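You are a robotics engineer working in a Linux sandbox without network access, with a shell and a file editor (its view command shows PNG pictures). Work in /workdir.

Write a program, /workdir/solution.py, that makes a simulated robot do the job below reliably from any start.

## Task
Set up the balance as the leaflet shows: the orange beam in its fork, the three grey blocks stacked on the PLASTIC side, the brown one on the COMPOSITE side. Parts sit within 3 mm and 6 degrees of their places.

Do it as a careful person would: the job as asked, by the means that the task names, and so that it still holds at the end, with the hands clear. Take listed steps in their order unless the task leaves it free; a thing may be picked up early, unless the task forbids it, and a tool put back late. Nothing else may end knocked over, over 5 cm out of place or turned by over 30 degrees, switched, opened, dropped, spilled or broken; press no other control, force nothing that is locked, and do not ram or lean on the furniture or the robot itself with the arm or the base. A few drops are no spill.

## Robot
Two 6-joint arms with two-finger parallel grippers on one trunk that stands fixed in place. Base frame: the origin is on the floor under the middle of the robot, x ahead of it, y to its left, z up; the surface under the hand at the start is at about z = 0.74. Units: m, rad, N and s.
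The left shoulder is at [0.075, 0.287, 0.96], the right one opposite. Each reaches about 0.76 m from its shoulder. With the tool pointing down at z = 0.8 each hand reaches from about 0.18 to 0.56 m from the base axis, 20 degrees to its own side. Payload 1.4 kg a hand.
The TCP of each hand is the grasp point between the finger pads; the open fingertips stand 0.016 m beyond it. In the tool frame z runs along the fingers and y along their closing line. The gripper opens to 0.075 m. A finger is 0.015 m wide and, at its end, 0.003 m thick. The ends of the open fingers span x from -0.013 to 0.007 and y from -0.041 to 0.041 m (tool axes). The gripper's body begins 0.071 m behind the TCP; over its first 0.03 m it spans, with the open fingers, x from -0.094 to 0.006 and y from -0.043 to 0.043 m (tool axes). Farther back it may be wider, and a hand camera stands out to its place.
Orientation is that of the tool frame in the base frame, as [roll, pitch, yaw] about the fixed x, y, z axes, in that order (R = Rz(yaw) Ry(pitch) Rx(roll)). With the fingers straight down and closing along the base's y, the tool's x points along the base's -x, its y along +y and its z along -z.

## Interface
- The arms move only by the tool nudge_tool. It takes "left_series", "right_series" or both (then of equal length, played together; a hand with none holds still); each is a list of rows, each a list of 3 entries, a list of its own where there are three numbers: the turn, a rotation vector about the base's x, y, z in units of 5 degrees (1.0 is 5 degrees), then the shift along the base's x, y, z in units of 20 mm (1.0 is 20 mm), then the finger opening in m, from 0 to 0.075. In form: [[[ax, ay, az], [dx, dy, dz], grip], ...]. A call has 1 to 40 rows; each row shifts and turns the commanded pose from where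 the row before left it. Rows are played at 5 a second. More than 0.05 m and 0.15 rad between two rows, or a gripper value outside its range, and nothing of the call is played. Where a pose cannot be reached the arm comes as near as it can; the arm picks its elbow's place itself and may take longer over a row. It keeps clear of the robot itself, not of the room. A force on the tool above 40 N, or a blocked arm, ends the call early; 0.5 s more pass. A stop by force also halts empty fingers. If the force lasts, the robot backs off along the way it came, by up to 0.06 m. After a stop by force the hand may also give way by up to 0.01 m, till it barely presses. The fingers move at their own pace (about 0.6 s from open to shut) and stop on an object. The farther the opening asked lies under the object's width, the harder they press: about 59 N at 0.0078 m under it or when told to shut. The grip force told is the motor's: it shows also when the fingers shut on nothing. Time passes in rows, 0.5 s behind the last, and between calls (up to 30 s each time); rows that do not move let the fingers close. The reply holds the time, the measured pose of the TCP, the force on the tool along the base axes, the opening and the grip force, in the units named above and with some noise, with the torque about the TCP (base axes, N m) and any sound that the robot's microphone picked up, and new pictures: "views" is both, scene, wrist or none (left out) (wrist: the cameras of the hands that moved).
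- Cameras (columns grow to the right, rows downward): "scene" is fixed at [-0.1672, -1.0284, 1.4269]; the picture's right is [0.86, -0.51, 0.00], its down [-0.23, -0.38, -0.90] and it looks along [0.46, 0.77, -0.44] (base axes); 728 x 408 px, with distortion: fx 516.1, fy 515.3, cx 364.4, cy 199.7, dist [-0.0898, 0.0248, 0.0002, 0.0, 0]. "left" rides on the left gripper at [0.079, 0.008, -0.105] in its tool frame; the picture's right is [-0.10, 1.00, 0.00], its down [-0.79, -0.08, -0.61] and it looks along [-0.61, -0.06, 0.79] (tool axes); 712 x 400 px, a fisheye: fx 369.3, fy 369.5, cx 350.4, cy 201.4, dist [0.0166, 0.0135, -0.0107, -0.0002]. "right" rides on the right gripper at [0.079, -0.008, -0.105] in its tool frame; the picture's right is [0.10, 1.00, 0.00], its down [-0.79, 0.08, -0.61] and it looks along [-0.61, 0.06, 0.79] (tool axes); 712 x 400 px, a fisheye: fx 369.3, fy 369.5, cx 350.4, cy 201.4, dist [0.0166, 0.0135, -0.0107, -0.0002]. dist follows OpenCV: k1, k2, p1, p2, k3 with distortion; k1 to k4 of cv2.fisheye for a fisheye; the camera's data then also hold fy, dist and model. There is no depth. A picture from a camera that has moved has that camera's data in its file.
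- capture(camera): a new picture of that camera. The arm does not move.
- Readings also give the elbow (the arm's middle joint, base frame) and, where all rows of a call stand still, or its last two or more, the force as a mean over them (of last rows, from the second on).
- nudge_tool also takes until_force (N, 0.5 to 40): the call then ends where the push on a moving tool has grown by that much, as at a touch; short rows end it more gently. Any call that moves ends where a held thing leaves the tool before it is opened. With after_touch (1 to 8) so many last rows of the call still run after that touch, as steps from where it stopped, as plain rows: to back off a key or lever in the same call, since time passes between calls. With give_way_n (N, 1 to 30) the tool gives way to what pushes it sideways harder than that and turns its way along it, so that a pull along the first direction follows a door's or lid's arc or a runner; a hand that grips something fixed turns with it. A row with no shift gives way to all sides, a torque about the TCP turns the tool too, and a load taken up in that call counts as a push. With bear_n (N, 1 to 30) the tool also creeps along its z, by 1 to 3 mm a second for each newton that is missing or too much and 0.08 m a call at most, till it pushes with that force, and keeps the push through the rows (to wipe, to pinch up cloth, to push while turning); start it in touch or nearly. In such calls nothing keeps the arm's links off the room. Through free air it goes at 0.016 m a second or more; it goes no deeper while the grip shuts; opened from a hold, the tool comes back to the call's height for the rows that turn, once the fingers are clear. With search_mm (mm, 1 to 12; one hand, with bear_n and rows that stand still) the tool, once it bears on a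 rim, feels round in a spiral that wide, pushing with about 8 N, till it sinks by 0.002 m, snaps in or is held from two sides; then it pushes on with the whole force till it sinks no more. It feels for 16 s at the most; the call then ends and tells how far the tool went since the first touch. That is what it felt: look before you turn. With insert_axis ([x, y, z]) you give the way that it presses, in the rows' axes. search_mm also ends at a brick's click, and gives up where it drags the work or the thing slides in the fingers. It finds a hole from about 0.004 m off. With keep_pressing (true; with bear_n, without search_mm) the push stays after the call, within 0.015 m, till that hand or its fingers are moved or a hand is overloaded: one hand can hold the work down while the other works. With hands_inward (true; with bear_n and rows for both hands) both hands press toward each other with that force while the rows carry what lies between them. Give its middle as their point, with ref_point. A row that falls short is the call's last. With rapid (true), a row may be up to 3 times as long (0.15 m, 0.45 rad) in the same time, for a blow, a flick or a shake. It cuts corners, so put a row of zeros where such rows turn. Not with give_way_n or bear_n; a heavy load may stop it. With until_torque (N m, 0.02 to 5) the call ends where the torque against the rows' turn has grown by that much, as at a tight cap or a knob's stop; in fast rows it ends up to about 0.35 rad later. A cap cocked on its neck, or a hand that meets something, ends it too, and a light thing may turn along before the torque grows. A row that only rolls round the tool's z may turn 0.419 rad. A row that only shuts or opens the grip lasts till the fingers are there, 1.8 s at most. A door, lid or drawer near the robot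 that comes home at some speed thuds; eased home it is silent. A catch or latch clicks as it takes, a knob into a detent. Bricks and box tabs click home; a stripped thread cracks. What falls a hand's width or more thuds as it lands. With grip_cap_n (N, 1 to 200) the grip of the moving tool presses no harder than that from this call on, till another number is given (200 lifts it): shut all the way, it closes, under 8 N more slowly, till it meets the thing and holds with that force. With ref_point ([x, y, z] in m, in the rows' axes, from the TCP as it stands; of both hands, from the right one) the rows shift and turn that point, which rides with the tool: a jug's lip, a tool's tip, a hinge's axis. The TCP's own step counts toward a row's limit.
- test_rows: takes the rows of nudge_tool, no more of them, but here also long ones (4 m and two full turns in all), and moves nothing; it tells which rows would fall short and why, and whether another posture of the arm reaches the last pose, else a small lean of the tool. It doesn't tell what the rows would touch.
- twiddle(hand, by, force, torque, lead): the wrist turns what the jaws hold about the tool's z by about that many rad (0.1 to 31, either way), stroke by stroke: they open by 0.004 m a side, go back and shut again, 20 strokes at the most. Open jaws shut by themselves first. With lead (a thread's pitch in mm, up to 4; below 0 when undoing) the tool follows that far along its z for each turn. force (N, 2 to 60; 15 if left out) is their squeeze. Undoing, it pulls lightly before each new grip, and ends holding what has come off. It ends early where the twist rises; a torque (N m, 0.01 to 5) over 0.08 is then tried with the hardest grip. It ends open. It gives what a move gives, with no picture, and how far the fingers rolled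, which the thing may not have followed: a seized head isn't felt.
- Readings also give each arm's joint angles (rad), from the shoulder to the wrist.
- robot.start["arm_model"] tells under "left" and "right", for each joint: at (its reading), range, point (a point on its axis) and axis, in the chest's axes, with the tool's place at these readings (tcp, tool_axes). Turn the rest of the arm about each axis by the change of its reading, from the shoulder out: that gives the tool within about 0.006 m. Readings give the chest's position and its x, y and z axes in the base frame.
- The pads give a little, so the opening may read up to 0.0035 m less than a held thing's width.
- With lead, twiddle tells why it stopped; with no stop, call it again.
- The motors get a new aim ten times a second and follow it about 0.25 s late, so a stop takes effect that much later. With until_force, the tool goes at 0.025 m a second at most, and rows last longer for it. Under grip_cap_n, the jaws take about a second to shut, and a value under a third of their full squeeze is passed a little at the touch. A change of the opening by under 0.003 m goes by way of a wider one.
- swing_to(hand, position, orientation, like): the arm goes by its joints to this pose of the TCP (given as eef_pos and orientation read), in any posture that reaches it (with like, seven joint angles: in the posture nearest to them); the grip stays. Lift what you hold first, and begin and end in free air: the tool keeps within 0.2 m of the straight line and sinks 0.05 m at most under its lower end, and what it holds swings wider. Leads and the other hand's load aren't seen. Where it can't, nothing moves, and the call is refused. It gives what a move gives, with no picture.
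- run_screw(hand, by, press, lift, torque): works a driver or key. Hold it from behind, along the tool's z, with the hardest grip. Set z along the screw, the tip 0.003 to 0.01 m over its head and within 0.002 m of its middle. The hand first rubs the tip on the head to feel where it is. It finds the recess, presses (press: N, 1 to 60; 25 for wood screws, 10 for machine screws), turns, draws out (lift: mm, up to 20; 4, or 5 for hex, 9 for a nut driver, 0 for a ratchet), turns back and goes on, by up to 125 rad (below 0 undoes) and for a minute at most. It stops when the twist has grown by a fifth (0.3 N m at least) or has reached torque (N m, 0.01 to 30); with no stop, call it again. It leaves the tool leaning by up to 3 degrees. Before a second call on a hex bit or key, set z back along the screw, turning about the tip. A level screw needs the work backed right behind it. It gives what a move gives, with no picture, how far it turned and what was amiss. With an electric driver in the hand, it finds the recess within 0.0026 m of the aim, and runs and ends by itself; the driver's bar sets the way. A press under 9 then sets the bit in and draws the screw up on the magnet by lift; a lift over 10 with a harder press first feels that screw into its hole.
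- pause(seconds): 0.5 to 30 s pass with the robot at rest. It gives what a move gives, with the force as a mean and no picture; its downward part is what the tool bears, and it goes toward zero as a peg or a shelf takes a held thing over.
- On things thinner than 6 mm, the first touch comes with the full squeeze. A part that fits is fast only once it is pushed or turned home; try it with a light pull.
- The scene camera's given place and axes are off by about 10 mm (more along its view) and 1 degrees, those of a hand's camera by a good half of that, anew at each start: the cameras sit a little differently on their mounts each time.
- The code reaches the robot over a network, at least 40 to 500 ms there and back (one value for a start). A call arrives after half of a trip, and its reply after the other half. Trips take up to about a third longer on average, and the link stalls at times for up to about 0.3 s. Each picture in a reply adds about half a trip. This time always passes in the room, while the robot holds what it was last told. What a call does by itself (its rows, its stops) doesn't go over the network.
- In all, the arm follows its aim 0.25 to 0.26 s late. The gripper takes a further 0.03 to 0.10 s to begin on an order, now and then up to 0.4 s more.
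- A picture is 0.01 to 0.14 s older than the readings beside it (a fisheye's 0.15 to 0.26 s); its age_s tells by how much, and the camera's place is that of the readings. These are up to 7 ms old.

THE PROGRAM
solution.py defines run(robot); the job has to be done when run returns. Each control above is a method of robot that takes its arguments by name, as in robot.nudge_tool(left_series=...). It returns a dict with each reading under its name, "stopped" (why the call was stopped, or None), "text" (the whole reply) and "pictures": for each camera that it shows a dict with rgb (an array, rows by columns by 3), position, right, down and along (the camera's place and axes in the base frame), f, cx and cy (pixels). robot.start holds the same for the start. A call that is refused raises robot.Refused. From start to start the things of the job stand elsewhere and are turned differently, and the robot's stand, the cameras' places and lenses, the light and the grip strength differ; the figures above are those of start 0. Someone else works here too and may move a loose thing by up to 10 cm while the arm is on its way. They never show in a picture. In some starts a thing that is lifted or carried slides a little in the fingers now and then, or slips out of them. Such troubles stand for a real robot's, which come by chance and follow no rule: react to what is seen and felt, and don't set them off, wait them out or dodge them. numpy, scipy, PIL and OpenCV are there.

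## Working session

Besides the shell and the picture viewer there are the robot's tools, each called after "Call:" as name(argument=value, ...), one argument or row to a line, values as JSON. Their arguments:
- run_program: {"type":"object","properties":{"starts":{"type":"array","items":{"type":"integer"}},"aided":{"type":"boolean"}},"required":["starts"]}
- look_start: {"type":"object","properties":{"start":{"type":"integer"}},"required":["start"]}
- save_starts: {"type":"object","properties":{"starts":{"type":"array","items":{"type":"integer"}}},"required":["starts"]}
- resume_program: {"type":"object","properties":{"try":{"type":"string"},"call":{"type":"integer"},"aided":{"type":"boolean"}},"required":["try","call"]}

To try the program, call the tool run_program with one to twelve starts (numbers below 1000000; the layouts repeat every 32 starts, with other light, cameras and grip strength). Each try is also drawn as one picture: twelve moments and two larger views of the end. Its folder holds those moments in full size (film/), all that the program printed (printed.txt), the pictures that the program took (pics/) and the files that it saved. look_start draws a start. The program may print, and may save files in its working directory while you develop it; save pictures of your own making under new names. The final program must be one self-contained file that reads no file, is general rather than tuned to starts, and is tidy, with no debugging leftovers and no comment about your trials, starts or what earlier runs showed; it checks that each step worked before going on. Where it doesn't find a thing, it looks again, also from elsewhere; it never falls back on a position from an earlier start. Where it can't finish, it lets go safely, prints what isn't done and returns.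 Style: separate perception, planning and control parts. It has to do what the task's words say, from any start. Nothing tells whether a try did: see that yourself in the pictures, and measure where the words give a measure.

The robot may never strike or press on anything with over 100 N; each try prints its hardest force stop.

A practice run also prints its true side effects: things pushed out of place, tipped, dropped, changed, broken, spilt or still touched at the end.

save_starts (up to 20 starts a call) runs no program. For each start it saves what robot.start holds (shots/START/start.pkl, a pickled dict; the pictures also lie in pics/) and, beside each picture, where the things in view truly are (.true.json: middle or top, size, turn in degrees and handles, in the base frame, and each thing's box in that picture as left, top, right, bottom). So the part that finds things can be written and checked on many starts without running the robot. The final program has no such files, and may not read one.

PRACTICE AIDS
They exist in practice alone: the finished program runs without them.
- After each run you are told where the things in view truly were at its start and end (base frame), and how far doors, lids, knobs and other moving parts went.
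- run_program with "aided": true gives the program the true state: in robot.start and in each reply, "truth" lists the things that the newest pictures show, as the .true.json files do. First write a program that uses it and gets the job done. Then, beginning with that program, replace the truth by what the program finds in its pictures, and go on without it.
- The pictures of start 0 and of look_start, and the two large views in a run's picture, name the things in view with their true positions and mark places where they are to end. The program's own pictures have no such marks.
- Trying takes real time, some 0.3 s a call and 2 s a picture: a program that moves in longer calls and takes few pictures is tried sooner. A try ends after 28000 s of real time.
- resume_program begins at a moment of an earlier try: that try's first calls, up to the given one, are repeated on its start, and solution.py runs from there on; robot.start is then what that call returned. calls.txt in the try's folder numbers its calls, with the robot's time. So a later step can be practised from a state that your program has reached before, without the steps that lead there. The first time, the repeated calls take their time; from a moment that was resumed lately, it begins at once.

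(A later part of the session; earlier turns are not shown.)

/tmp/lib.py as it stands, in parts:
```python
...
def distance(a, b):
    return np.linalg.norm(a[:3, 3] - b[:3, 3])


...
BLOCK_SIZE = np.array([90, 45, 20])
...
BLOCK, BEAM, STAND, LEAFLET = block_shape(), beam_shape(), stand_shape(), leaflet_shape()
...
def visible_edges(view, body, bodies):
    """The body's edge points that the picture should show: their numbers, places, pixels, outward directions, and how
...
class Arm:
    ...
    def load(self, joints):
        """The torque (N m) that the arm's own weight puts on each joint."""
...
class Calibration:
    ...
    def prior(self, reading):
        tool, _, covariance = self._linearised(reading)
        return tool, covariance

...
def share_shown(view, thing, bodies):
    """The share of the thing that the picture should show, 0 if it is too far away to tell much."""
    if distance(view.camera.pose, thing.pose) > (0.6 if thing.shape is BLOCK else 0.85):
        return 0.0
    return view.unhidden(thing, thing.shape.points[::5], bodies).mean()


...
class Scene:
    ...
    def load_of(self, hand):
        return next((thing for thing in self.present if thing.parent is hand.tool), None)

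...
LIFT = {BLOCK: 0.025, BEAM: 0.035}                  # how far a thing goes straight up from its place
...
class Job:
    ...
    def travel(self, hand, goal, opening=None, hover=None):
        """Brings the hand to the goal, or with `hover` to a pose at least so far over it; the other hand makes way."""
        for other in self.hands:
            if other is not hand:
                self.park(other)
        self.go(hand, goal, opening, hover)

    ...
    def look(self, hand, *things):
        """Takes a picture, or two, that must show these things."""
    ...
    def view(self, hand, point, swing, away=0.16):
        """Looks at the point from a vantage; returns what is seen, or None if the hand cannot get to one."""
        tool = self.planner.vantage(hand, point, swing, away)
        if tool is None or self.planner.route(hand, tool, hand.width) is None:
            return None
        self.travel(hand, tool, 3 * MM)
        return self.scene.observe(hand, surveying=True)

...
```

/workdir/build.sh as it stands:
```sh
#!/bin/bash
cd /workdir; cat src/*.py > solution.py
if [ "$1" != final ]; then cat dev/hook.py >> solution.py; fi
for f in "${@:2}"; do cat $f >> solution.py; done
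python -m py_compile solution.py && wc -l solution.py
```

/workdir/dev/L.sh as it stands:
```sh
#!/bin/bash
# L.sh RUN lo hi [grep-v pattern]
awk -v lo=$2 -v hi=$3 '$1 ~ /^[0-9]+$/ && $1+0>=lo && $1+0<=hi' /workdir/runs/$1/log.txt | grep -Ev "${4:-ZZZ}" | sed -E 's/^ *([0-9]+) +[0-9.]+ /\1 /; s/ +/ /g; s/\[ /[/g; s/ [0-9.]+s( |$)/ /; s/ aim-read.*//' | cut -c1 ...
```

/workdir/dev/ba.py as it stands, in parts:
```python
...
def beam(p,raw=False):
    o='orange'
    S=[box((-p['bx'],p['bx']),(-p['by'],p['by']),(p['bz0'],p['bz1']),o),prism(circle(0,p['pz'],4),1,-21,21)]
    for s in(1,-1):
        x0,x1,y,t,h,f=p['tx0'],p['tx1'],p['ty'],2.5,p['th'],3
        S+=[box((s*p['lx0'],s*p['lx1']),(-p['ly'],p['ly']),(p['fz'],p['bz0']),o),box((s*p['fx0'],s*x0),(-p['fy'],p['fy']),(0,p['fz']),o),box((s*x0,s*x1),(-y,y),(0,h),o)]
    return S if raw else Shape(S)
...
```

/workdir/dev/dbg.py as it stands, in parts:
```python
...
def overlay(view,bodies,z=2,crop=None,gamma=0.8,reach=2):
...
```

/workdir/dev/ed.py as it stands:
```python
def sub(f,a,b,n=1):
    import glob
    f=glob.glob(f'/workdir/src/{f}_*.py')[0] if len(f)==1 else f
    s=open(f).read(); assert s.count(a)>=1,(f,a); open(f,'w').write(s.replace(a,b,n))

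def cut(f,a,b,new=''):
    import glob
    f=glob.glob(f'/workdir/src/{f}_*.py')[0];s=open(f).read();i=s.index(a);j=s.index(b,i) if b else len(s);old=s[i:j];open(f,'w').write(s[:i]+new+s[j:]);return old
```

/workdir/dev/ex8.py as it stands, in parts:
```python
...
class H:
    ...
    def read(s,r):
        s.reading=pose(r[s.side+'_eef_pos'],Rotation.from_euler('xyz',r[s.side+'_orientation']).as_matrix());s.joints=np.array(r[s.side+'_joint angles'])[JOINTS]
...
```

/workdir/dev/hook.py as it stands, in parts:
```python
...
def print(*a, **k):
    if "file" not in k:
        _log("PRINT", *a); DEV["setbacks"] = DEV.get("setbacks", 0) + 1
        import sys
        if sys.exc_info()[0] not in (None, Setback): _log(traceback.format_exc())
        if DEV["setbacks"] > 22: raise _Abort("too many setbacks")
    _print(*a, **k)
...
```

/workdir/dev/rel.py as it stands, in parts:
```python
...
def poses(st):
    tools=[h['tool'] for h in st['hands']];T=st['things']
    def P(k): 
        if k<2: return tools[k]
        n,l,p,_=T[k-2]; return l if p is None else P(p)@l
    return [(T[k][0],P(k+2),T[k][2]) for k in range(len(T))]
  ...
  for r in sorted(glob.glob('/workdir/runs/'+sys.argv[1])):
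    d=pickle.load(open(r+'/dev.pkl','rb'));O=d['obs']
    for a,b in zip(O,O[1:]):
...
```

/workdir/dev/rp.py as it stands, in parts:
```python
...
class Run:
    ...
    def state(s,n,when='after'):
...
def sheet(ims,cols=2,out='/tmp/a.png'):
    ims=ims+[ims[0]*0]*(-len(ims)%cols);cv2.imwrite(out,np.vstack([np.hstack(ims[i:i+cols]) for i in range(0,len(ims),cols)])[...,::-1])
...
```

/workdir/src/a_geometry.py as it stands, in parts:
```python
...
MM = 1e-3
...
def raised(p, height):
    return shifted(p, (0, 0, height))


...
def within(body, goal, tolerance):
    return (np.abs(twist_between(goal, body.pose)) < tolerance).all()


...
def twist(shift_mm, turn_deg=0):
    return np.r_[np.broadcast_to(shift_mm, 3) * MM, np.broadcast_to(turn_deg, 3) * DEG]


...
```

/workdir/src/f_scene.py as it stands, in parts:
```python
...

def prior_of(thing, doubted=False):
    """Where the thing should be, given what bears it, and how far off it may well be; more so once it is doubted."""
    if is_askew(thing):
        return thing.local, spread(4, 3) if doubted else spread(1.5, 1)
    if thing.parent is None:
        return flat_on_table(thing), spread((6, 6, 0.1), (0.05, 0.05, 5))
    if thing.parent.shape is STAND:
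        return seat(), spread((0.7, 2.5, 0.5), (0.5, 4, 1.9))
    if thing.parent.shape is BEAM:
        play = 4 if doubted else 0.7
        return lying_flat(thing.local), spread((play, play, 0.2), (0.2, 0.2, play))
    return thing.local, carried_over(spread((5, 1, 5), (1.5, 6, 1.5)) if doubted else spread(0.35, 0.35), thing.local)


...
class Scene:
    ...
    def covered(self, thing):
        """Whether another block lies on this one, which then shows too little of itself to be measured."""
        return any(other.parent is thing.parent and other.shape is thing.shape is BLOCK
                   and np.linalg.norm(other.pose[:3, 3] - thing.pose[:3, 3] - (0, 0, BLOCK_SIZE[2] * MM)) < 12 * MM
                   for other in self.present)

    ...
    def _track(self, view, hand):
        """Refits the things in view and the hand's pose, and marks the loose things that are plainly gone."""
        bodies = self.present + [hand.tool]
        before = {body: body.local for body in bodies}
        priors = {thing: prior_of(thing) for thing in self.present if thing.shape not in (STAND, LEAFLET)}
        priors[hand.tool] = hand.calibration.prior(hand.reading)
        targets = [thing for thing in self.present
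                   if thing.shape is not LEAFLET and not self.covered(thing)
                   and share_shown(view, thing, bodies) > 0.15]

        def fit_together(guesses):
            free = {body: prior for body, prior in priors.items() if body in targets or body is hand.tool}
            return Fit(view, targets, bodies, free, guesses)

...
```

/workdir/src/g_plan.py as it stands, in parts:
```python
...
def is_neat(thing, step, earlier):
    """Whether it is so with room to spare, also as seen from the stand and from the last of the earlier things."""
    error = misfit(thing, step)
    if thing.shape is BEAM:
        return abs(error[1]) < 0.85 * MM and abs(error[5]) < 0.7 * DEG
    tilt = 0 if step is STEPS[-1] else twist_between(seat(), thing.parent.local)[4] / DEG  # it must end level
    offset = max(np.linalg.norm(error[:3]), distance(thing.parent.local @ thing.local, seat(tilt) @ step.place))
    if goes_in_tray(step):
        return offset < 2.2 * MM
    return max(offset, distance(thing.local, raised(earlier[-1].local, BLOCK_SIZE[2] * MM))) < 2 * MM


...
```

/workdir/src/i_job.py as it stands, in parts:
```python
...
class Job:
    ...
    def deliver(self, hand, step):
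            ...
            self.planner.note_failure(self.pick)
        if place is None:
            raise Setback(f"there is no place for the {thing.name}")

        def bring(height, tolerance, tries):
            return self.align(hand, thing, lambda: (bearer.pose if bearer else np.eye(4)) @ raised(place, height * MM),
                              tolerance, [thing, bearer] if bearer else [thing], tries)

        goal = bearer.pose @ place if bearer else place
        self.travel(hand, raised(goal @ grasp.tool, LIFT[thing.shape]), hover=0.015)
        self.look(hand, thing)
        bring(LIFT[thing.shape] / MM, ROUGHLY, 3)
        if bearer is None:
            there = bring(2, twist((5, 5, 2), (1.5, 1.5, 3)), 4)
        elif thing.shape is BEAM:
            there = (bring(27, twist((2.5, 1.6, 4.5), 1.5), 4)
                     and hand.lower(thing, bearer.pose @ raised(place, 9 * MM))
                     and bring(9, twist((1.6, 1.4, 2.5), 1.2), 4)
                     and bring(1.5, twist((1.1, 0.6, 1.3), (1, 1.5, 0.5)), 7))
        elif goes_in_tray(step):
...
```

View /workdir/runs/025_start145/film.png

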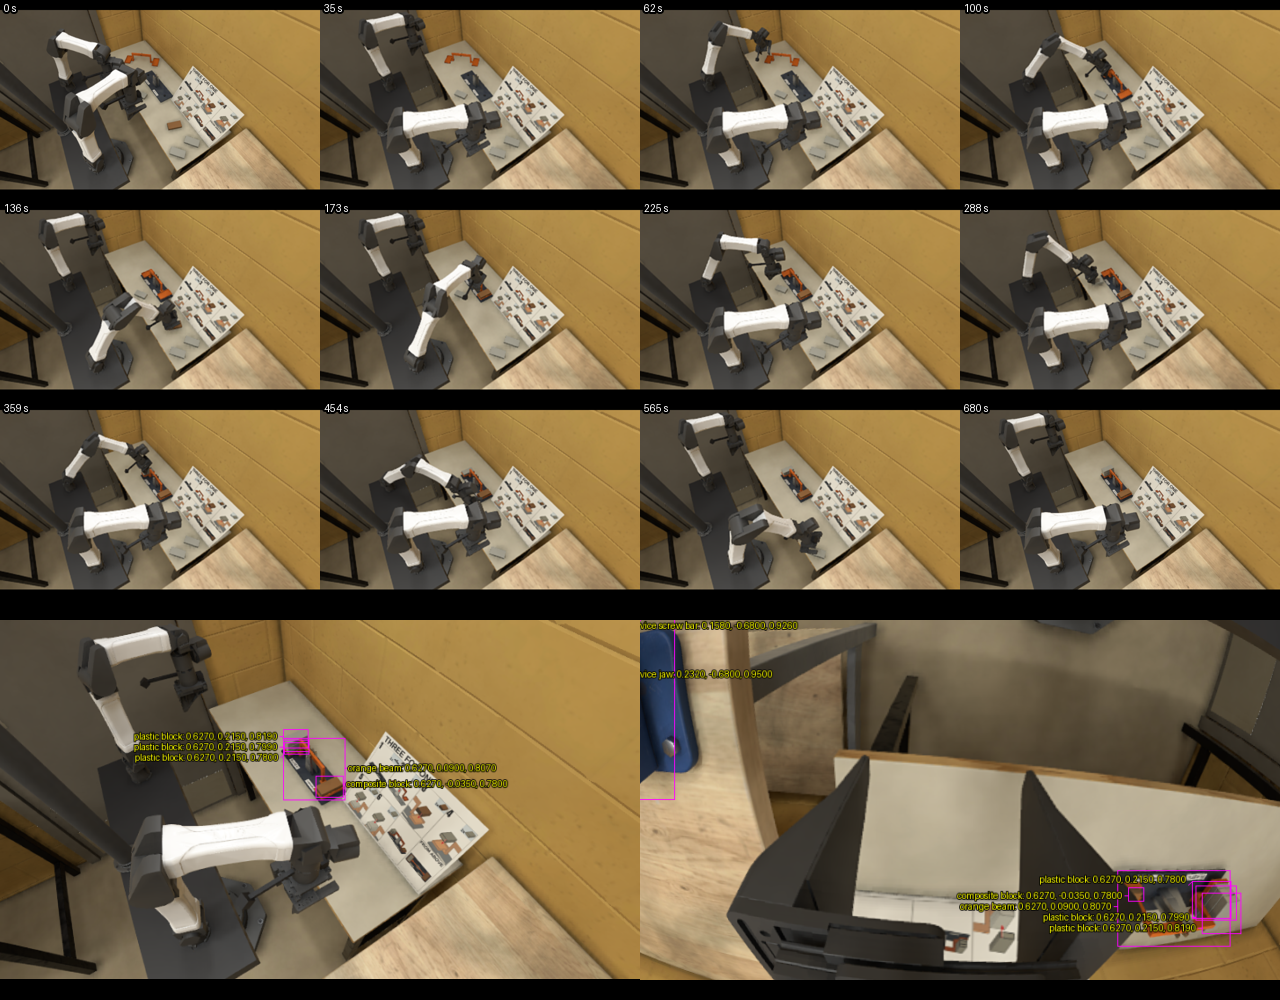

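```bash
cd /workdir/dev; export OMP_NUM_THREADS=1; cat > redo.py <<'E'
from rel import *
import re
np.set_printoptions(precision=1,suppress=True,linewidth=200)
for r in sorted(glob.glob('/workdir/runs/'+sys.argv[1])):
    O=pickle.load(open(r+'/dev.pkl','rb'))['obs'];L=open(r+'/log.txt').read().split('\n');pend=None
    for l in L:
        if 'release' in l and l.split()[-1]=='beam' and l.split()[-2] in ('grey','brown'): pend=int(l.split()[0])
        if ' review ' in l and pend:
            n=int(l.split()[0]);k=int(l.split()[3]);o=[o for o in O if o['n']<=n][-1];P=poses(o['after']);pend=None
            ib=[i for i,t in enumerate(P) if t[0]=='beam'][0]
            on=[t for t in P if t[2]==ib+2]
            if k<len(on)+1:
                tr=[(t['centre'],t['yaw']) for t in o['truth'] if t['centre'][2]>0.765 and ('block' in t['name'] or 'beam' in t['name'] or 'stand' in t['name'])]
                s=[t['centre'] for t in o['truth'] if 'stand' in t['name']][0]
                print(r.split('/')[-1],n,re.sub(' +',' ',l.split('placed')[1]));print('     true',[(np.round((np.array(c)-(s[0],s[1],0.78))*1e3).astype(int).tolist(),y) for c,y in tr])
E
python redo.py '025*'; ./L.sh 025_start145 200 216;  ./L.sh 025_start142 157 182
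```

```text
025_start129 217  be[-0.6 -0.3 0.2 0.1 0.3 -0.2] br[-1.3 -0.7 -0. 0. -0.1 -0.3] gr[-1.2 -0.4 -0. 0. -0. 0.4] gr[-1.9 -0.4 0.1 0. 0.1 0.1] gr[ 0.2 0.2 -0.1 -0. 0.2 0.3] 0.8s
     true [([0, 0, 27], -90.0), ([-1, 125, 21], 90.0), ([0, 125, 41], -90.0), ([0, 125, 1], 90.0), ([-1, -125, -1], -90.0), ([0, 0, 16], -90.0)]
025_start134 201  be[-0.2 0.5 0.2 0.1 -0.1 -0.7] br[-1.1 0. -0. 0. -0.1 0.3] gr[-2. -0.3 -0.2 -0. -0.1 -0.4] gr[-2.2 0. 0.1 0. 0.1 0.4] gr[ 0.4 0.4 -0. -0. 0. 1. ] 0.6s
     true [([1, 0, 27], 89.0), ([1, 125, 20], 90.0), ([2, 125, 40], 90.0), ([1, 125, 0], -91.0), ([-1, -125, 0], 90.0), ([0, 0, 16], -90.0)]
025_start142 160  be[ 0.3 0.6 -0.2 -0.1 3.9 0. ] br[-0.1 0.8 -0. 0. 0.1 0.3] gr[-2. 0.3 -0.1 -0. -0.1 0. ] gr[ 0.1 0.6 -0. 0.1 -0. 0.3] 0.6s
     true [([0, 2, 28], 90.0), ([1, 127, 28], 91.0), ([0, 129, 9], 90.0), ([1, -121, -8], -90.0), ([0, 0, 16], -90.0)]
025_start142 281  be[0. 0.3 0.1 0.4 0.6 0.1] br[-2.3 0.5 0.1 0.2 0. -2.2] gr[-0.8 0.1 -0.2 0. -0.1 -0.4] gr[-1.9 0.5 0. 0. 0. -0.3] gr[-2.5 -1.3 0.1 0. 0. 0.1] 0.5s
     true [([0, 0, 27], 90.0), ([0, 125, 20], -90.0), ([0, 125, 40], 91.0), ([0, 125, 0], 90.0), ([1, -125, 0], -90.0), ([0, 0, 16], -90.0)]
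025_start146 167  be[-0.1 -0.7 0.4 0. 3.8 -0.4] br[-1.2 0.7 0. 0. -0.1 0.5] gr[-2. -0.6 -0.1 0. -0.1 0.2] gr[-0.3 -1.9 -0. -0. 0. -0.1] 0.7s
     true [([0, 2, 28], -90.0), ([0, 125, 28], -91.0), ([0, 128, 8], -90.0), ([-2, -121, -8], -90.0), ([0, 0, 16], -90.0)]
025_start155 151  be[-0. 0.2 0.3 0.1 3.7 0.1] br[-1. 0.7 -0. 0. -0.1 0.2] gr[-0.8 0.3 -0.3 0. -0. -0.3] gr[ 1.4 -1.5 -0.1 -0. 0. -1.2] 0.6s
     true [([0, 2, 28], 90.0), ([1, 125, 28], -91.0), ([0, 129, 9], -90.0), ([0, -121, -8], -90.0), ([0, 0, 16], -90.0)]
025_start155 256  be[-0.1 0. 0.4 0.1 -0.1 0.1] br[-1. 0.5 -0. 0. -0. 0.2] gr[-0.8 0.3 -0.4 0. -0.1 -0.4] gr[-1.3 -0.3 -0. -0. -0. -0.1] gr[-1.7 0.9 0.1 0. -0.1 -0.1] 0.8s
     true [([0, 0, 27], 90.0), ([0, 125, 20], -90.0), ([-1, 125, 40], -90.0), ([0, 125, 0], -90.0), ([0, -125, 0], -90.0), ([0, 0, 16], -90.0)]
200 move [-0.5 0.6 -0.9 -0. -0.1 0.1]
201 look l [0.6 -0.2 0.8 0.1 0.1 0. ] gr:1.00/53 gr:1.00/142 br:0.98/57 
201 align True [0.4 0.6 -0.3 0.1 -0.5 0.7] 
202 move [-1.4 0. 0.1 -0.2 0. 0. ]
203 look l [-1. -0.9 -1.6 0.2 -0.1 -0.2] gr:1.00/137 
204 move [-3. 0.2 -1.2 0. -0.2 0.1]
205 move [1.8 -0.4 0.9 0.1 -0. -0.2]
206 move [2. -0.5 1.1 0. 0. -0. ]
207 look l [0.1 -0.1 0.1 -0. -0.1 0. ] gr:0.99/126 
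207 align True [1.9 -0.6 1.4 0.2 -0.1 -0.2] 
207 take left grey 
208 shut 44.1 
209 REPLY stopped in row 8 (left hand): the held thing left the tool; the commanded pose is now the measured one ['stopped in row 8 (left hand): the held thing left the tool; the commanded pose is now the measured one']
209 PRINT Setback: the left arm was stopped (stopped in row 8 (left hand): the held thing left the tool; the commanded pose is now the measured one).
209 recover
211 move [-2.5 0.4 -1.2 -0. -0.2 0. ]
212 look l [1.5 1.4 0.4 -0.2 0.4 0.1] gr:0.94/186 br:0.98/58 gr:0.92/111 
212 inspect grey
212 route [491.1 -122.9 837.8] [491.1 -122.9 837.8] [553.5 243.5 934.3] -> [553.5 243.5 934.3] 
212 route [491.1 -122.9 837.8] [491.1 -122.9 837.8] [553.5 243.5 934.3] -> [553.5 243.5 934.3] 
215 look l [-0.8 -1.2 -1.8 0.6 -0.7 -0.2] st:0.95/453 be:0.97/348 br:0.99/83 gr:0.90/82 gr:0.96/81 | beam [0.3 -0.4 0.3 0.2 3.8 -0.2]
215 review 3 placed be[0.3 -0.4 0.3 0.2 3.8 -0.2] br[-0.7 0.6 -0. -0. -0.1 -0. ] gr[-0.9 0. 0. -0. -0.1 -1.1] 
215 fetch grey block 2 on the PLASTIC tray
215 choose_pick left grey at [505.4 -147.9 750. ] grasp 0 turned 180 
215 route [555.2 243.9 944.3] [555.2 243.9 944.3] [480.9 -107. 856.8] -> [480.9 -107. 806.8] 
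157 look r [1.7 0.3 0.8 0.1 0.1 -0. ] st:0.94/307 be:0.98/248 gr:0.99/142 br:1.00/26 | beam [0.1 -0.2 0.3 0.1 3.8 -0. ]
157 inspect grey
157 route [431.4 137.5 858. ] [411.4 138.2 858. ] [410.6 81.3 942.6] -> [410.6 81.3 942.6] 
157 route [431.4 137.5 858. ] [411.4 138.2 858. ] [410.6 81.3 942.6] -> [410.6 81.3 942.6] 
160 look r [0.5 1.4 -1.7 0.2 0.1 0. ] st:0.98/136 be:1.00/154 gr:0.98/162 | beam [0.3 0.6 -0.2 -0.1 3.9 0. ]
160 review 3 placed be[0.3 0.6 -0.2 -0.1 3.9 0. ] br[-0.1 0.8 -0. 0. 0.1 0.3] gr[-2. 0.3 -0.1 -0. -0.1 0. ] gr[0.1 0.6 -0. 0.1 -0. 0.3] 
160 fetch grey block 2 on the PLASTIC tray
160 choose_pick left grey at [483.3 140.3 808.4] grasp 0 turned 0 
160 route [408.6 81.7 943.2] [408.6 81.7 943.2] [218.2 -348.1 1001.6] -> [218.2 -348.1 1001.6] 
161 route [258.4 430. 1002.5] [258.4 430. 1002.5] [435.5 138.7 915. ] -> [435.5 138.7 865. ] 
164 look l [1.1 0. 0.7 0.3 0.1 0.1] st:0.90/336 be:0.97/297 gr:0.97/115 br:0.99/90 | beam [0.2 -0.3 0.5 0.1 3.8 -0.1]
165 move [0.6 -0.7 -1.9 0.1 -0.2 -0. ]
166 look l [-0.2 -0. -0.5 -0.1 -0.1 -0.1] st:0.95/383 be:0.99/303 gr:0.97/142 br:0.97/73 | beam [0.1 -0.2 0.4 0.2 3.9 -0. ]
166 align True [-0.3 -0.1 -2.4 0.5 0.5 0.7] 
167 move [0.7 0.7 1.4 -0.1 0.1 0. ]
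168 look l [-0.7 -0.1 -0. -0. -0. -0. ] st:0.97/363 be:1.00/237 gr:0.99/142 br:1.00/40 | beam [0.2 0. 0.2 0.1 3.8 -0. ]
168 align True [0.1 0.7 0.7 0.3 0.5 -0.2] 
168 take left grey 
169 shut 43.7 
170 move [-1. -0.7 0.1 0.1 -0. -0. ]
171 look l [0.7 0.5 0.4 0.1 0. 0. ] st:0.95/375 be:0.98/297 gr:0.98/60 gr:0.96/119 br:1.00/47 | beam [0.1 0.1 0.2 0. 3.7 -0.2] load [0.4 2. 24.8 0.2 0.1 0.1] inhand [1. 0.1 0.6 0.1 0.3 -0.5]
171 deliver left grey block 2 on the PLASTIC tray
171 route [450.6 141.1 846.9] [370.6 143.7 861.9] [370.2 143.7 862. ] -> [450.2 140.9 847. ] 
172 REPLY stopped in row 10 (left hand): the held thing left the tool; the commanded pose is now the measured one ['stopped in row 10 (left hand): the held thing left the tool; the commanded pose is now the measured one']
172 PRINT Setback: the left arm was stopped (stopped in row 10 (left hand): the held thing left the tool; the commanded pose is now the measured one).
172 recover
174 move [0.1 -0.5 1.4 -0. -0. -0. ]
175 look l [0.6 -0.1 0.1 -0.2 -0. 0.1] st:0.92/430 be:0.97/384 gr:0.96/118 br:0.99/103 | beam [0.3 -0.1 0.3 0.2 3.8 -0.1]
175 review 3 placed be[0.3 -0.1 0.3 0.2 3.8 -0.1] br[-0.1 0.3 -0. -0. -0.1 0.4] gr[-0.7 0.3 -0.2 0. -0.1 -0.3] 
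175 search
175 route [373.6 142.4 907.6] [373.6 142.4 907.6] [355.6 168.8 933.9] -> [355.6 168.8 933.9] 
175 route [373.6 142.4 907.6] [373.6 142.4 907.6] [355.6 168.8 933.9] -> [355.6 168.8 933.9] 
178 look l [-1.5 1.1 0.4 -0.1 -0.1 -0. ] st:0.93/262 be:0.98/197 gr:1.00/78 br:0.97/87 grASKEW:0.99/121 | beam [0.1 0.1 0.1 0.1 3.7 -0.2]
178 fetch grey block 2 on the PLASTIC tray
178 waiting_place [397.4 227.5 763. ] 180 
178 choose_pick left grey at [402.6 210. 765.4] grasp 12 turned 180 
178 route [357.3 169.2 934.4] [357.3 169.2 934.4] [406.8 211.4 889.4] -> [406.8 211.4 839.4] 
181 look l [0.2 -1.6 -1.3 0.1 0. -0.1] st:0.98/393 be:0.98/263 gr:1.00/71 grASKEW:0.95/79 | beam [0.2 0.1 0.3 -0. 3.9 -0.1]
182 move [1.7 0.7 1.5 0.2 0.4 -0.3]
```

```bash
cd /workdir/dev; export OMP_NUM_THREADS=1; cat > z.py <<'E'
from rp import *
ims=[]
for a in sys.argv[1:]:
    r,n=a.split(':');R=Run(r);n=int(n);sc,h=R.state(n,'after')
    t=max((t for t in sc.present if t.name=='grey' and t.parent and t.parent.name=='beam'),key=lambda t:t.local[2,3])
    print(a,t.local[:3,3]*1e3)
    for bodies in ([],sc.present+[h.tool]):
        im=overlay(R.view,sc.present+[h.tool],4,crop=t,gamma=0.7)
        if not bodies:
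            full=overlay(R.view,[],4,gamma=0.7)[::-1,::-1];u=(visible_edges(R.view,t,sc.present+[h.tool])[2]+.5)*4-.5
            lo=np.maximum(u.min(0)-20,0).astype(int);hi=(u.max(0)+20).astype(int);im=full[lo[1]:hi[1],lo[0]:hi[0]][::-1,::-1]
        c=np.zeros((620,480,3),np.uint8);im=im[:620,:480];c[:im.shape[0],:im.shape[1]]=im;ims.append(c)
sheet(ims,4)
E
grep -h "look" ../runs/025_start146/log.txt | awk '$1==137 || $1==134' | cut -c1-200; python z.py 025_start146:137 025_start142:122 025_start134:116 025_start142:281
```

```text
 134  310.5   look l [0.1 0.7 0.8 0.2 0.  0.1] st:0.95/375 gr:1.00/118 br:1.00/46 be:0.99/284 0.5s | beam [ 0.1 -0.6  0.2  0.1  3.8 -0.3]
 137  315.2   look l [ 0.7  0.5  0.7 -0.1 -0.2  0.1] st:0.92/414 gr:0.97/77 gr:1.00/98 br:0.98/95 be:0.99/354 0.9s | beam [ 0.  -0.6  0.2  0.2  3.8 -0.3]
025_start146:137 [-124.5    -0.87  -57.98]
025_start142:122 [-125.23   -0.72  -58.01]
025_start134:116 [-125.17   -1.09  -57.97]
025_start142:281 [-123.65   -2.49  -17.93]
```

View /tmp/a.png

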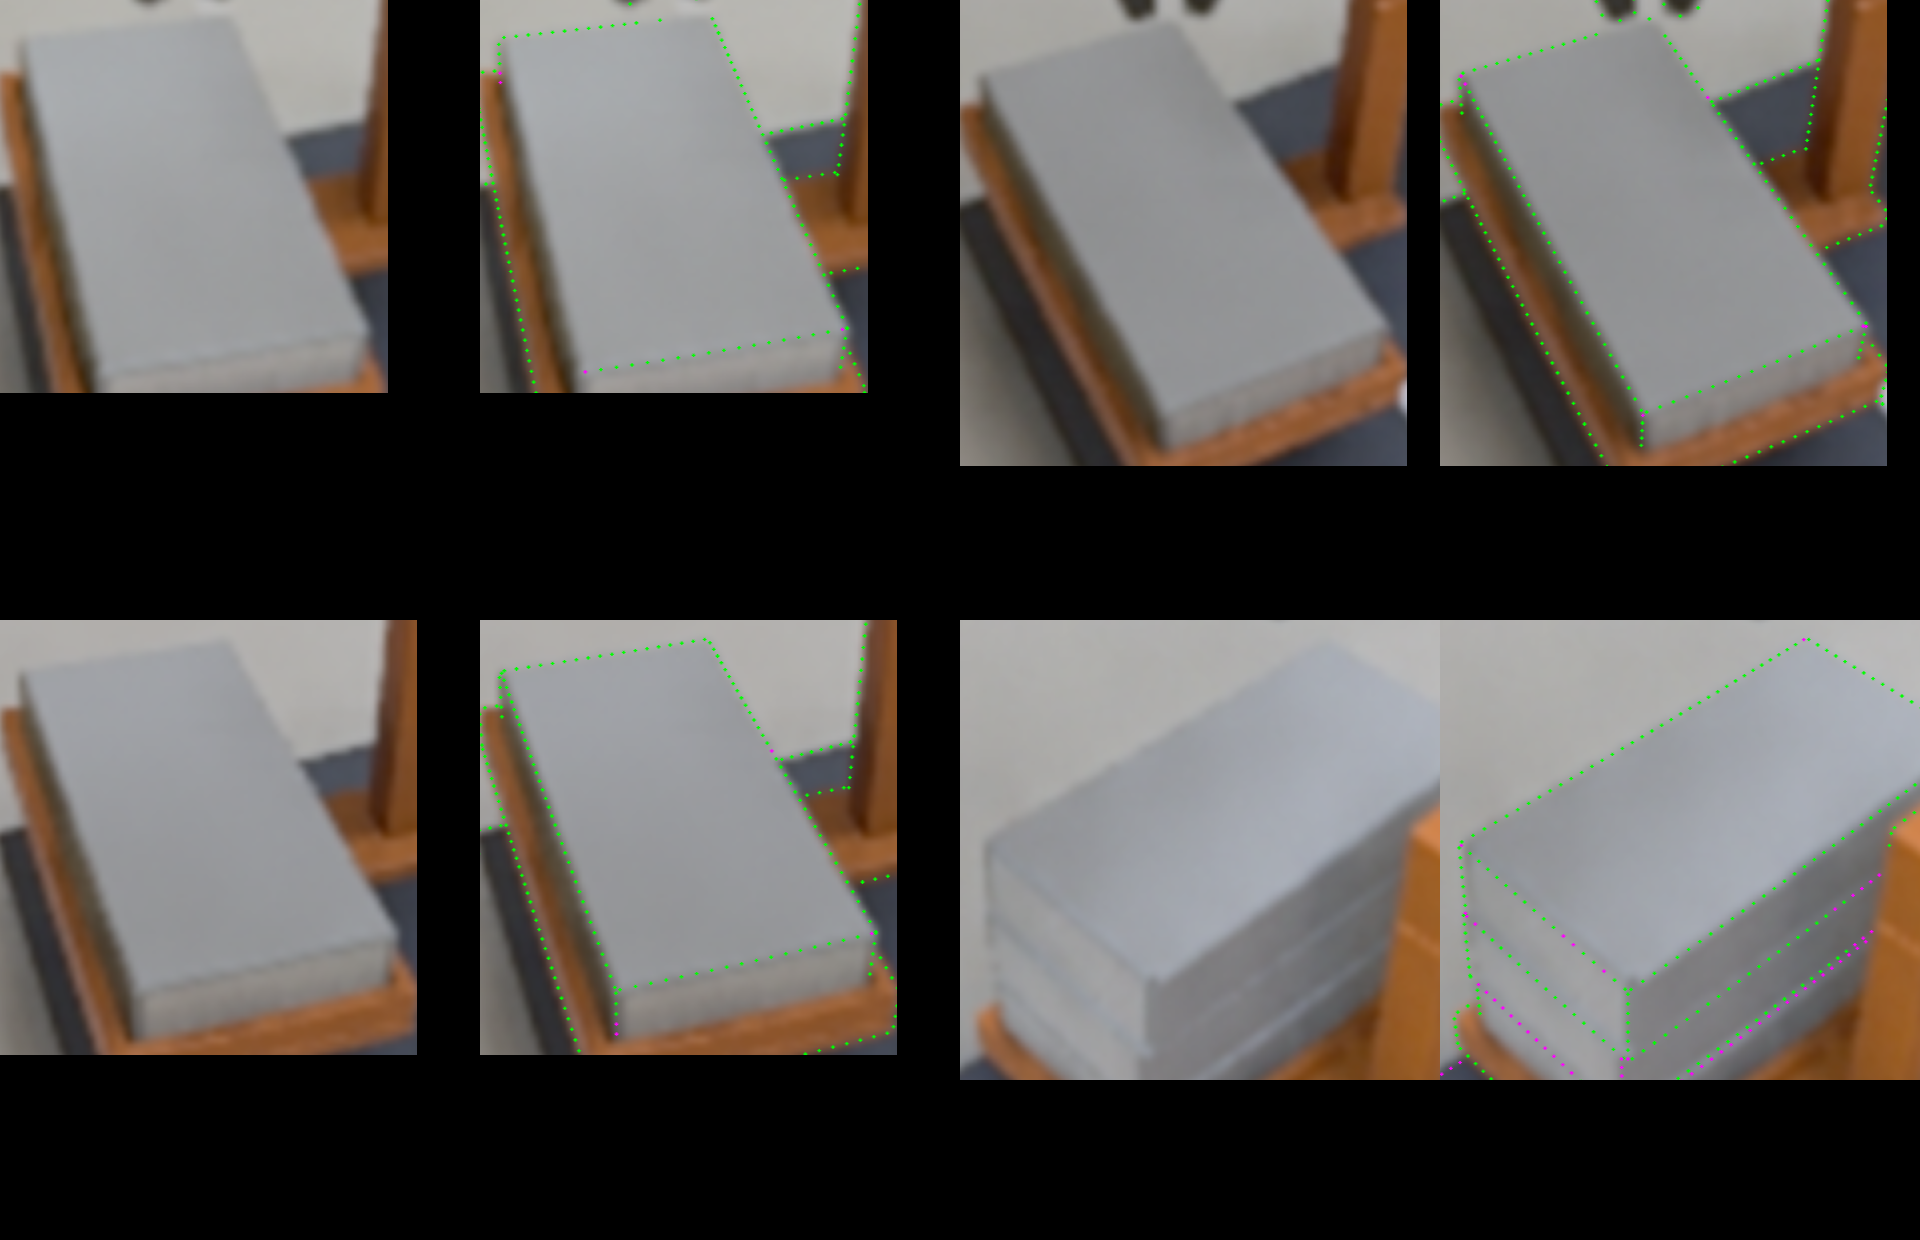

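```bash
cd /workdir/dev; export OMP_NUM_THREADS=1; cat > drift.py <<'E'
from rp import *
rows=[]
for r in sorted(glob.glob('/workdir/runs/'+sys.argv[1])):
    R=Run(r.split('/')[-1])
    for o in R.obs:
        th=o['after']['things'];tb=o['before']['things']
        ks=[k for k in o['seen'] if k<len(tb) and th[k][0] in('grey','brown') and th[k][2] is not None and th[k][2]>=2 and th[th[k][2]-2][0]=='beam']
        if not ks: continue
        sc,h=R.state(o['n'],'after');ts=[t for t in o['truth'] if 'stand' in t['name']]
        if not ts: continue
        for k in ks:
            t=sc.things[k];beam=t.parent;s=np.array(ts[0]['centre']);p=(beam.local@t.local)[:3,3]
            est=np.array([s[0]+p[1],s[1]-p[0],0.74+p[2]]);c=min((np.array(q['centre']) for q in o['truth'] if 'block' in q['name']),key=lambda c:np.linalg.norm(c-est),default=None)
            if c is None or np.linalg.norm(c-est)>0.008: continue
            rows.append([t.name=='grey',share_shown(R.view,t,sc.present+[h.tool]),sc.load_of(h) is not None,distance(R.view.camera.pose,t.pose),*((est-c)*1e3)[:2],(th[k][1][1,3]-tb[k][1][1,3])*1e3,round((t.local[2,3]*1e3+58)/20)])
np.save(sys.argv[2],rows)
E
python drift.py '025*' /tmp/r1.npy & python drift.py '024*' /tmp/r2.npy; wait; python - <<'E'
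import numpy as np
R=np.vstack([np.load('/tmp/r1.npy'),np.load('/tmp/r2.npy')])
for g in (1,0):
  for ld in (0,1):
    for lo in np.arange(0.1,1,0.1):
        r=R[(R[:,0]==g)&(R[:,2]==ld)&(R[:,1]>lo)&(R[:,1]<=lo+0.1)]
        if len(r)>2: print('grey' if g else 'brown','load',ld,'share %.1f'%lo,len(r),'dist %.2f'%r[:,3].mean(),'err',r[:,4:6].mean(0).round(2),'sd',r[:,4:6].std(0).round(2),'step',r[:,6].mean().round(2),r[:,6].std().round(2),'lv',r[:,7].mean().round(1))
E
```

```text
grey load 0 share 0.1 7 dist 0.48 err [-0.18 -0.29] sd [0.95 0.51] step -0.03 0.35 lv 0.0
grey load 0 share 0.2 11 dist 0.38 err [-0.36 -0.22] sd [0.74 0.51] step -0.06 0.25 lv 0.0
grey load 0 share 0.3 9 dist 0.44 err [-0.07 -0.07] sd [0.55 0.59] step -0.09 0.24 lv 0.0
grey load 0 share 0.4 11 dist 0.37 err [-0.29  0.51] sd [0.48 0.47] step -0.27 0.24 lv 0.0
grey load 0 share 0.5 36 dist 0.23 err [-0.29  0.16] sd [0.43 0.45] step -0.1 0.36 lv 0.0
grey load 0 share 0.7 8 dist 0.23 err [-0.58  0.16] sd [0.48 0.34] step -0.32 0.35 lv 1.9
grey load 0 share 0.8 21 dist 0.24 err [-0.58  0.21] sd [0.83 0.49] step -0.12 0.67 lv 1.7
grey load 0 share 0.9 93 dist 0.23 err [-0.34  0.39] sd [0.78 0.36] step -0.01 0.6 lv 1.5
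grey load 1 share 0.1 26 dist 0.29 err [-0.35  0.1 ] sd [0.72 0.86] step 0.22 0.73 lv 0.6
grey load 1 share 0.2 124 dist 0.19 err [-0.88  0.29] sd [0.78 0.45] step -0.03 0.5 lv 0.7
grey load 1 share 0.3 55 dist 0.18 err [-0.88  0.31] sd [0.75 0.3 ] step -0.17 0.42 lv 1.0
grey load 1 share 0.4 16 dist 0.23 err [-0.9   0.46] sd [0.63 0.37] step -0.2 0.36 lv 0.8
grey load 1 share 0.5 29 dist 0.19 err [-0.37  0.42] sd [0.67 0.23] step -0.33 0.47 lv 1.0
grey load 1 share 0.6 5 dist 0.19 err [-0.37  0.38] sd [0.81 0.24] step -0.25 0.48 lv 1.0
brown load 0 share 0.1 41 dist 0.30 err [-0.9   0.43] sd [0.8  0.64] step -0.0 0.28 lv 0.0
brown load 0 share 0.2 117 dist 0.33 err [-0.74  0.56] sd [0.71 0.57] step 6.18 55.62 lv 0.0
brown load 0 share 0.3 126 dist 0.34 err [-0.98  0.6 ] sd [0.7  0.49] step -0.81 13.8 lv 0.0
brown load 0 share 0.4 59 dist 0.30 err [-1.13  0.62] sd [0.72 0.78] step -0.17 0.26 lv 0.0
brown load 0 share 0.5 103 dist 0.26 err [-1.06  0.28] sd [0.83 0.56] step -0.2 0.31 lv 0.0
brown load 1 share 0.1 296 dist 0.31 err [-0.41  0.97] sd [0.48 0.48] step 0.15 0.24 lv 0.0
brown load 1 share 0.2 93 dist 0.30 err [-0.57  0.63] sd [0.88 0.58] step 0.14 0.3 lv 0.0
brown load 1 share 0.3 28 dist 0.31 err [-0.77  0.28] sd [0.89 0.86] step 0.14 0.5 lv 0.0
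brown load 1 share 0.4 90 dist 0.35 err [-1.12  0.97] sd [0.48 0.62] step 0.01 0.44 lv 0.0
brown load 1 share 0.5 59 dist 0.25 err [-0.91  0.28] sd [0.68 0.63] step -0.11 0.22 lv 0.0
```

```bash
cd /workdir; export OMP_NUM_THREADS=1; python - <<'E'
import sys; sys.path.insert(0,'/workdir/dev')
from ed import *
sub('g','''raised(earlier[-1].local, BLOCK_SIZE[2] * MM))) < 2 * MM''','''raised(earlier[-1].local, BLOCK_SIZE[2] * MM))) < 2.1 * MM''')
sub('f','''def prior_of(thing, doubted=False):
    """Where the thing should be, given what bears it, and how far off it may well be; more so once it is doubted."""
''','''def prior_of(thing, doubted=False, shown=1.0):
    """Where the thing should be, given what bears it, and how far off it may well be; more so once it is doubted.

    A block on the beam of which only a small share is shown stays where the better views have put it.
    """
''')
sub('f','''        play = 4 if doubted else 0.7
''','''        play = 4 if doubted else 0.7 if shown > 0.45 else 0.05
''')
cut('f','''        priors = {thing: prior_of(thing) for thing in self.present if''','''        def fit_together''','''        shown = {thing: share_shown(view, thing, bodies) for thing in self.present if thing.shape is not LEAFLET}
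        priors = {thing: prior_of(thing, shown=shown[thing]) for thing in shown if thing.shape is not STAND}
        priors[hand.tool] = hand.calibration.prior(hand.reading)
        targets = [thing for thing in shown if shown[thing] > 0.15 and not self.covered(thing)]

''')
sub('i','''        goal = bearer.pose @ place if bearer else place
        self.travel(hand, raised(goal @ grasp.tool, LIFT[thing.shape]), hover=0.015)
        self.look(hand, thing)
''','''        above = raised(bearer.pose @ place if bearer else place, LIFT[thing.shape])
        if not within(thing, above, twist(8, 6)):
            self.travel(hand, above @ grasp.tool, hover=0.015)
            self.look(hand, thing)
''')
E
sed -n '/def _track/,/return targets$/p' src/f_scene.py; grep -n "def within" -A4 src/a_geometry.py; ./build.sh dev; awk 'length>120' src/*
```

```text
    def _track(self, view, hand):
        """Refits the things in view and the hand's pose, and marks the loose things that are plainly gone."""
        bodies = self.present + [hand.tool]
        before = {body: body.local for body in bodies}
        shown = {thing: share_shown(view, thing, bodies) for thing in self.present if thing.shape is not LEAFLET}
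        priors = {thing: prior_of(thing, shown=shown[thing]) for thing in shown if thing.shape is not STAND}
        priors[hand.tool] = hand.calibration.prior(hand.reading)
        targets = [thing for thing in shown if shown[thing] > 0.15 and not self.covered(thing)]

        def fit_together(guesses):
            free = {body: prior for body, prior in priors.items() if body in targets or body is hand.tool}
            return Fit(view, targets, bodies, free, guesses)

        matches = fit_together(100).match if targets else {}
        for thing in sorted(targets, key=lambda thing: len(thing.lineage)):
            if thing in priors and (matches[thing] < SURE or thing.parent is None):
                thing.local = before[thing]
                priors[thing] = prior_of(thing, doubted=True)
                matches[thing] = Fit(view, [thing], bodies, {thing: priors[thing]}, 200).match[thing]
            if matches[thing] < (SURE if is_askew(thing) else FAIR):
                thing.local = before[thing]
                targets.remove(thing)
                thing.lost = thing in priors and thing.parent is None and share_shown(view, thing, bodies) > 0.6
        if all(hand.tool in thing.lineage for thing in targets):
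            hand.tool.local = before[hand.tool]
            return targets
82:def within(body, goal, tolerance):
83-    return (np.abs(twist_between(goal, body.pose)) < tolerance).all()
84-
85-
86-def unit(vectors):
2024 solution.py
```

```bash
cd /workdir; cp -r src bak/src_14
```

```text
(no output)
```

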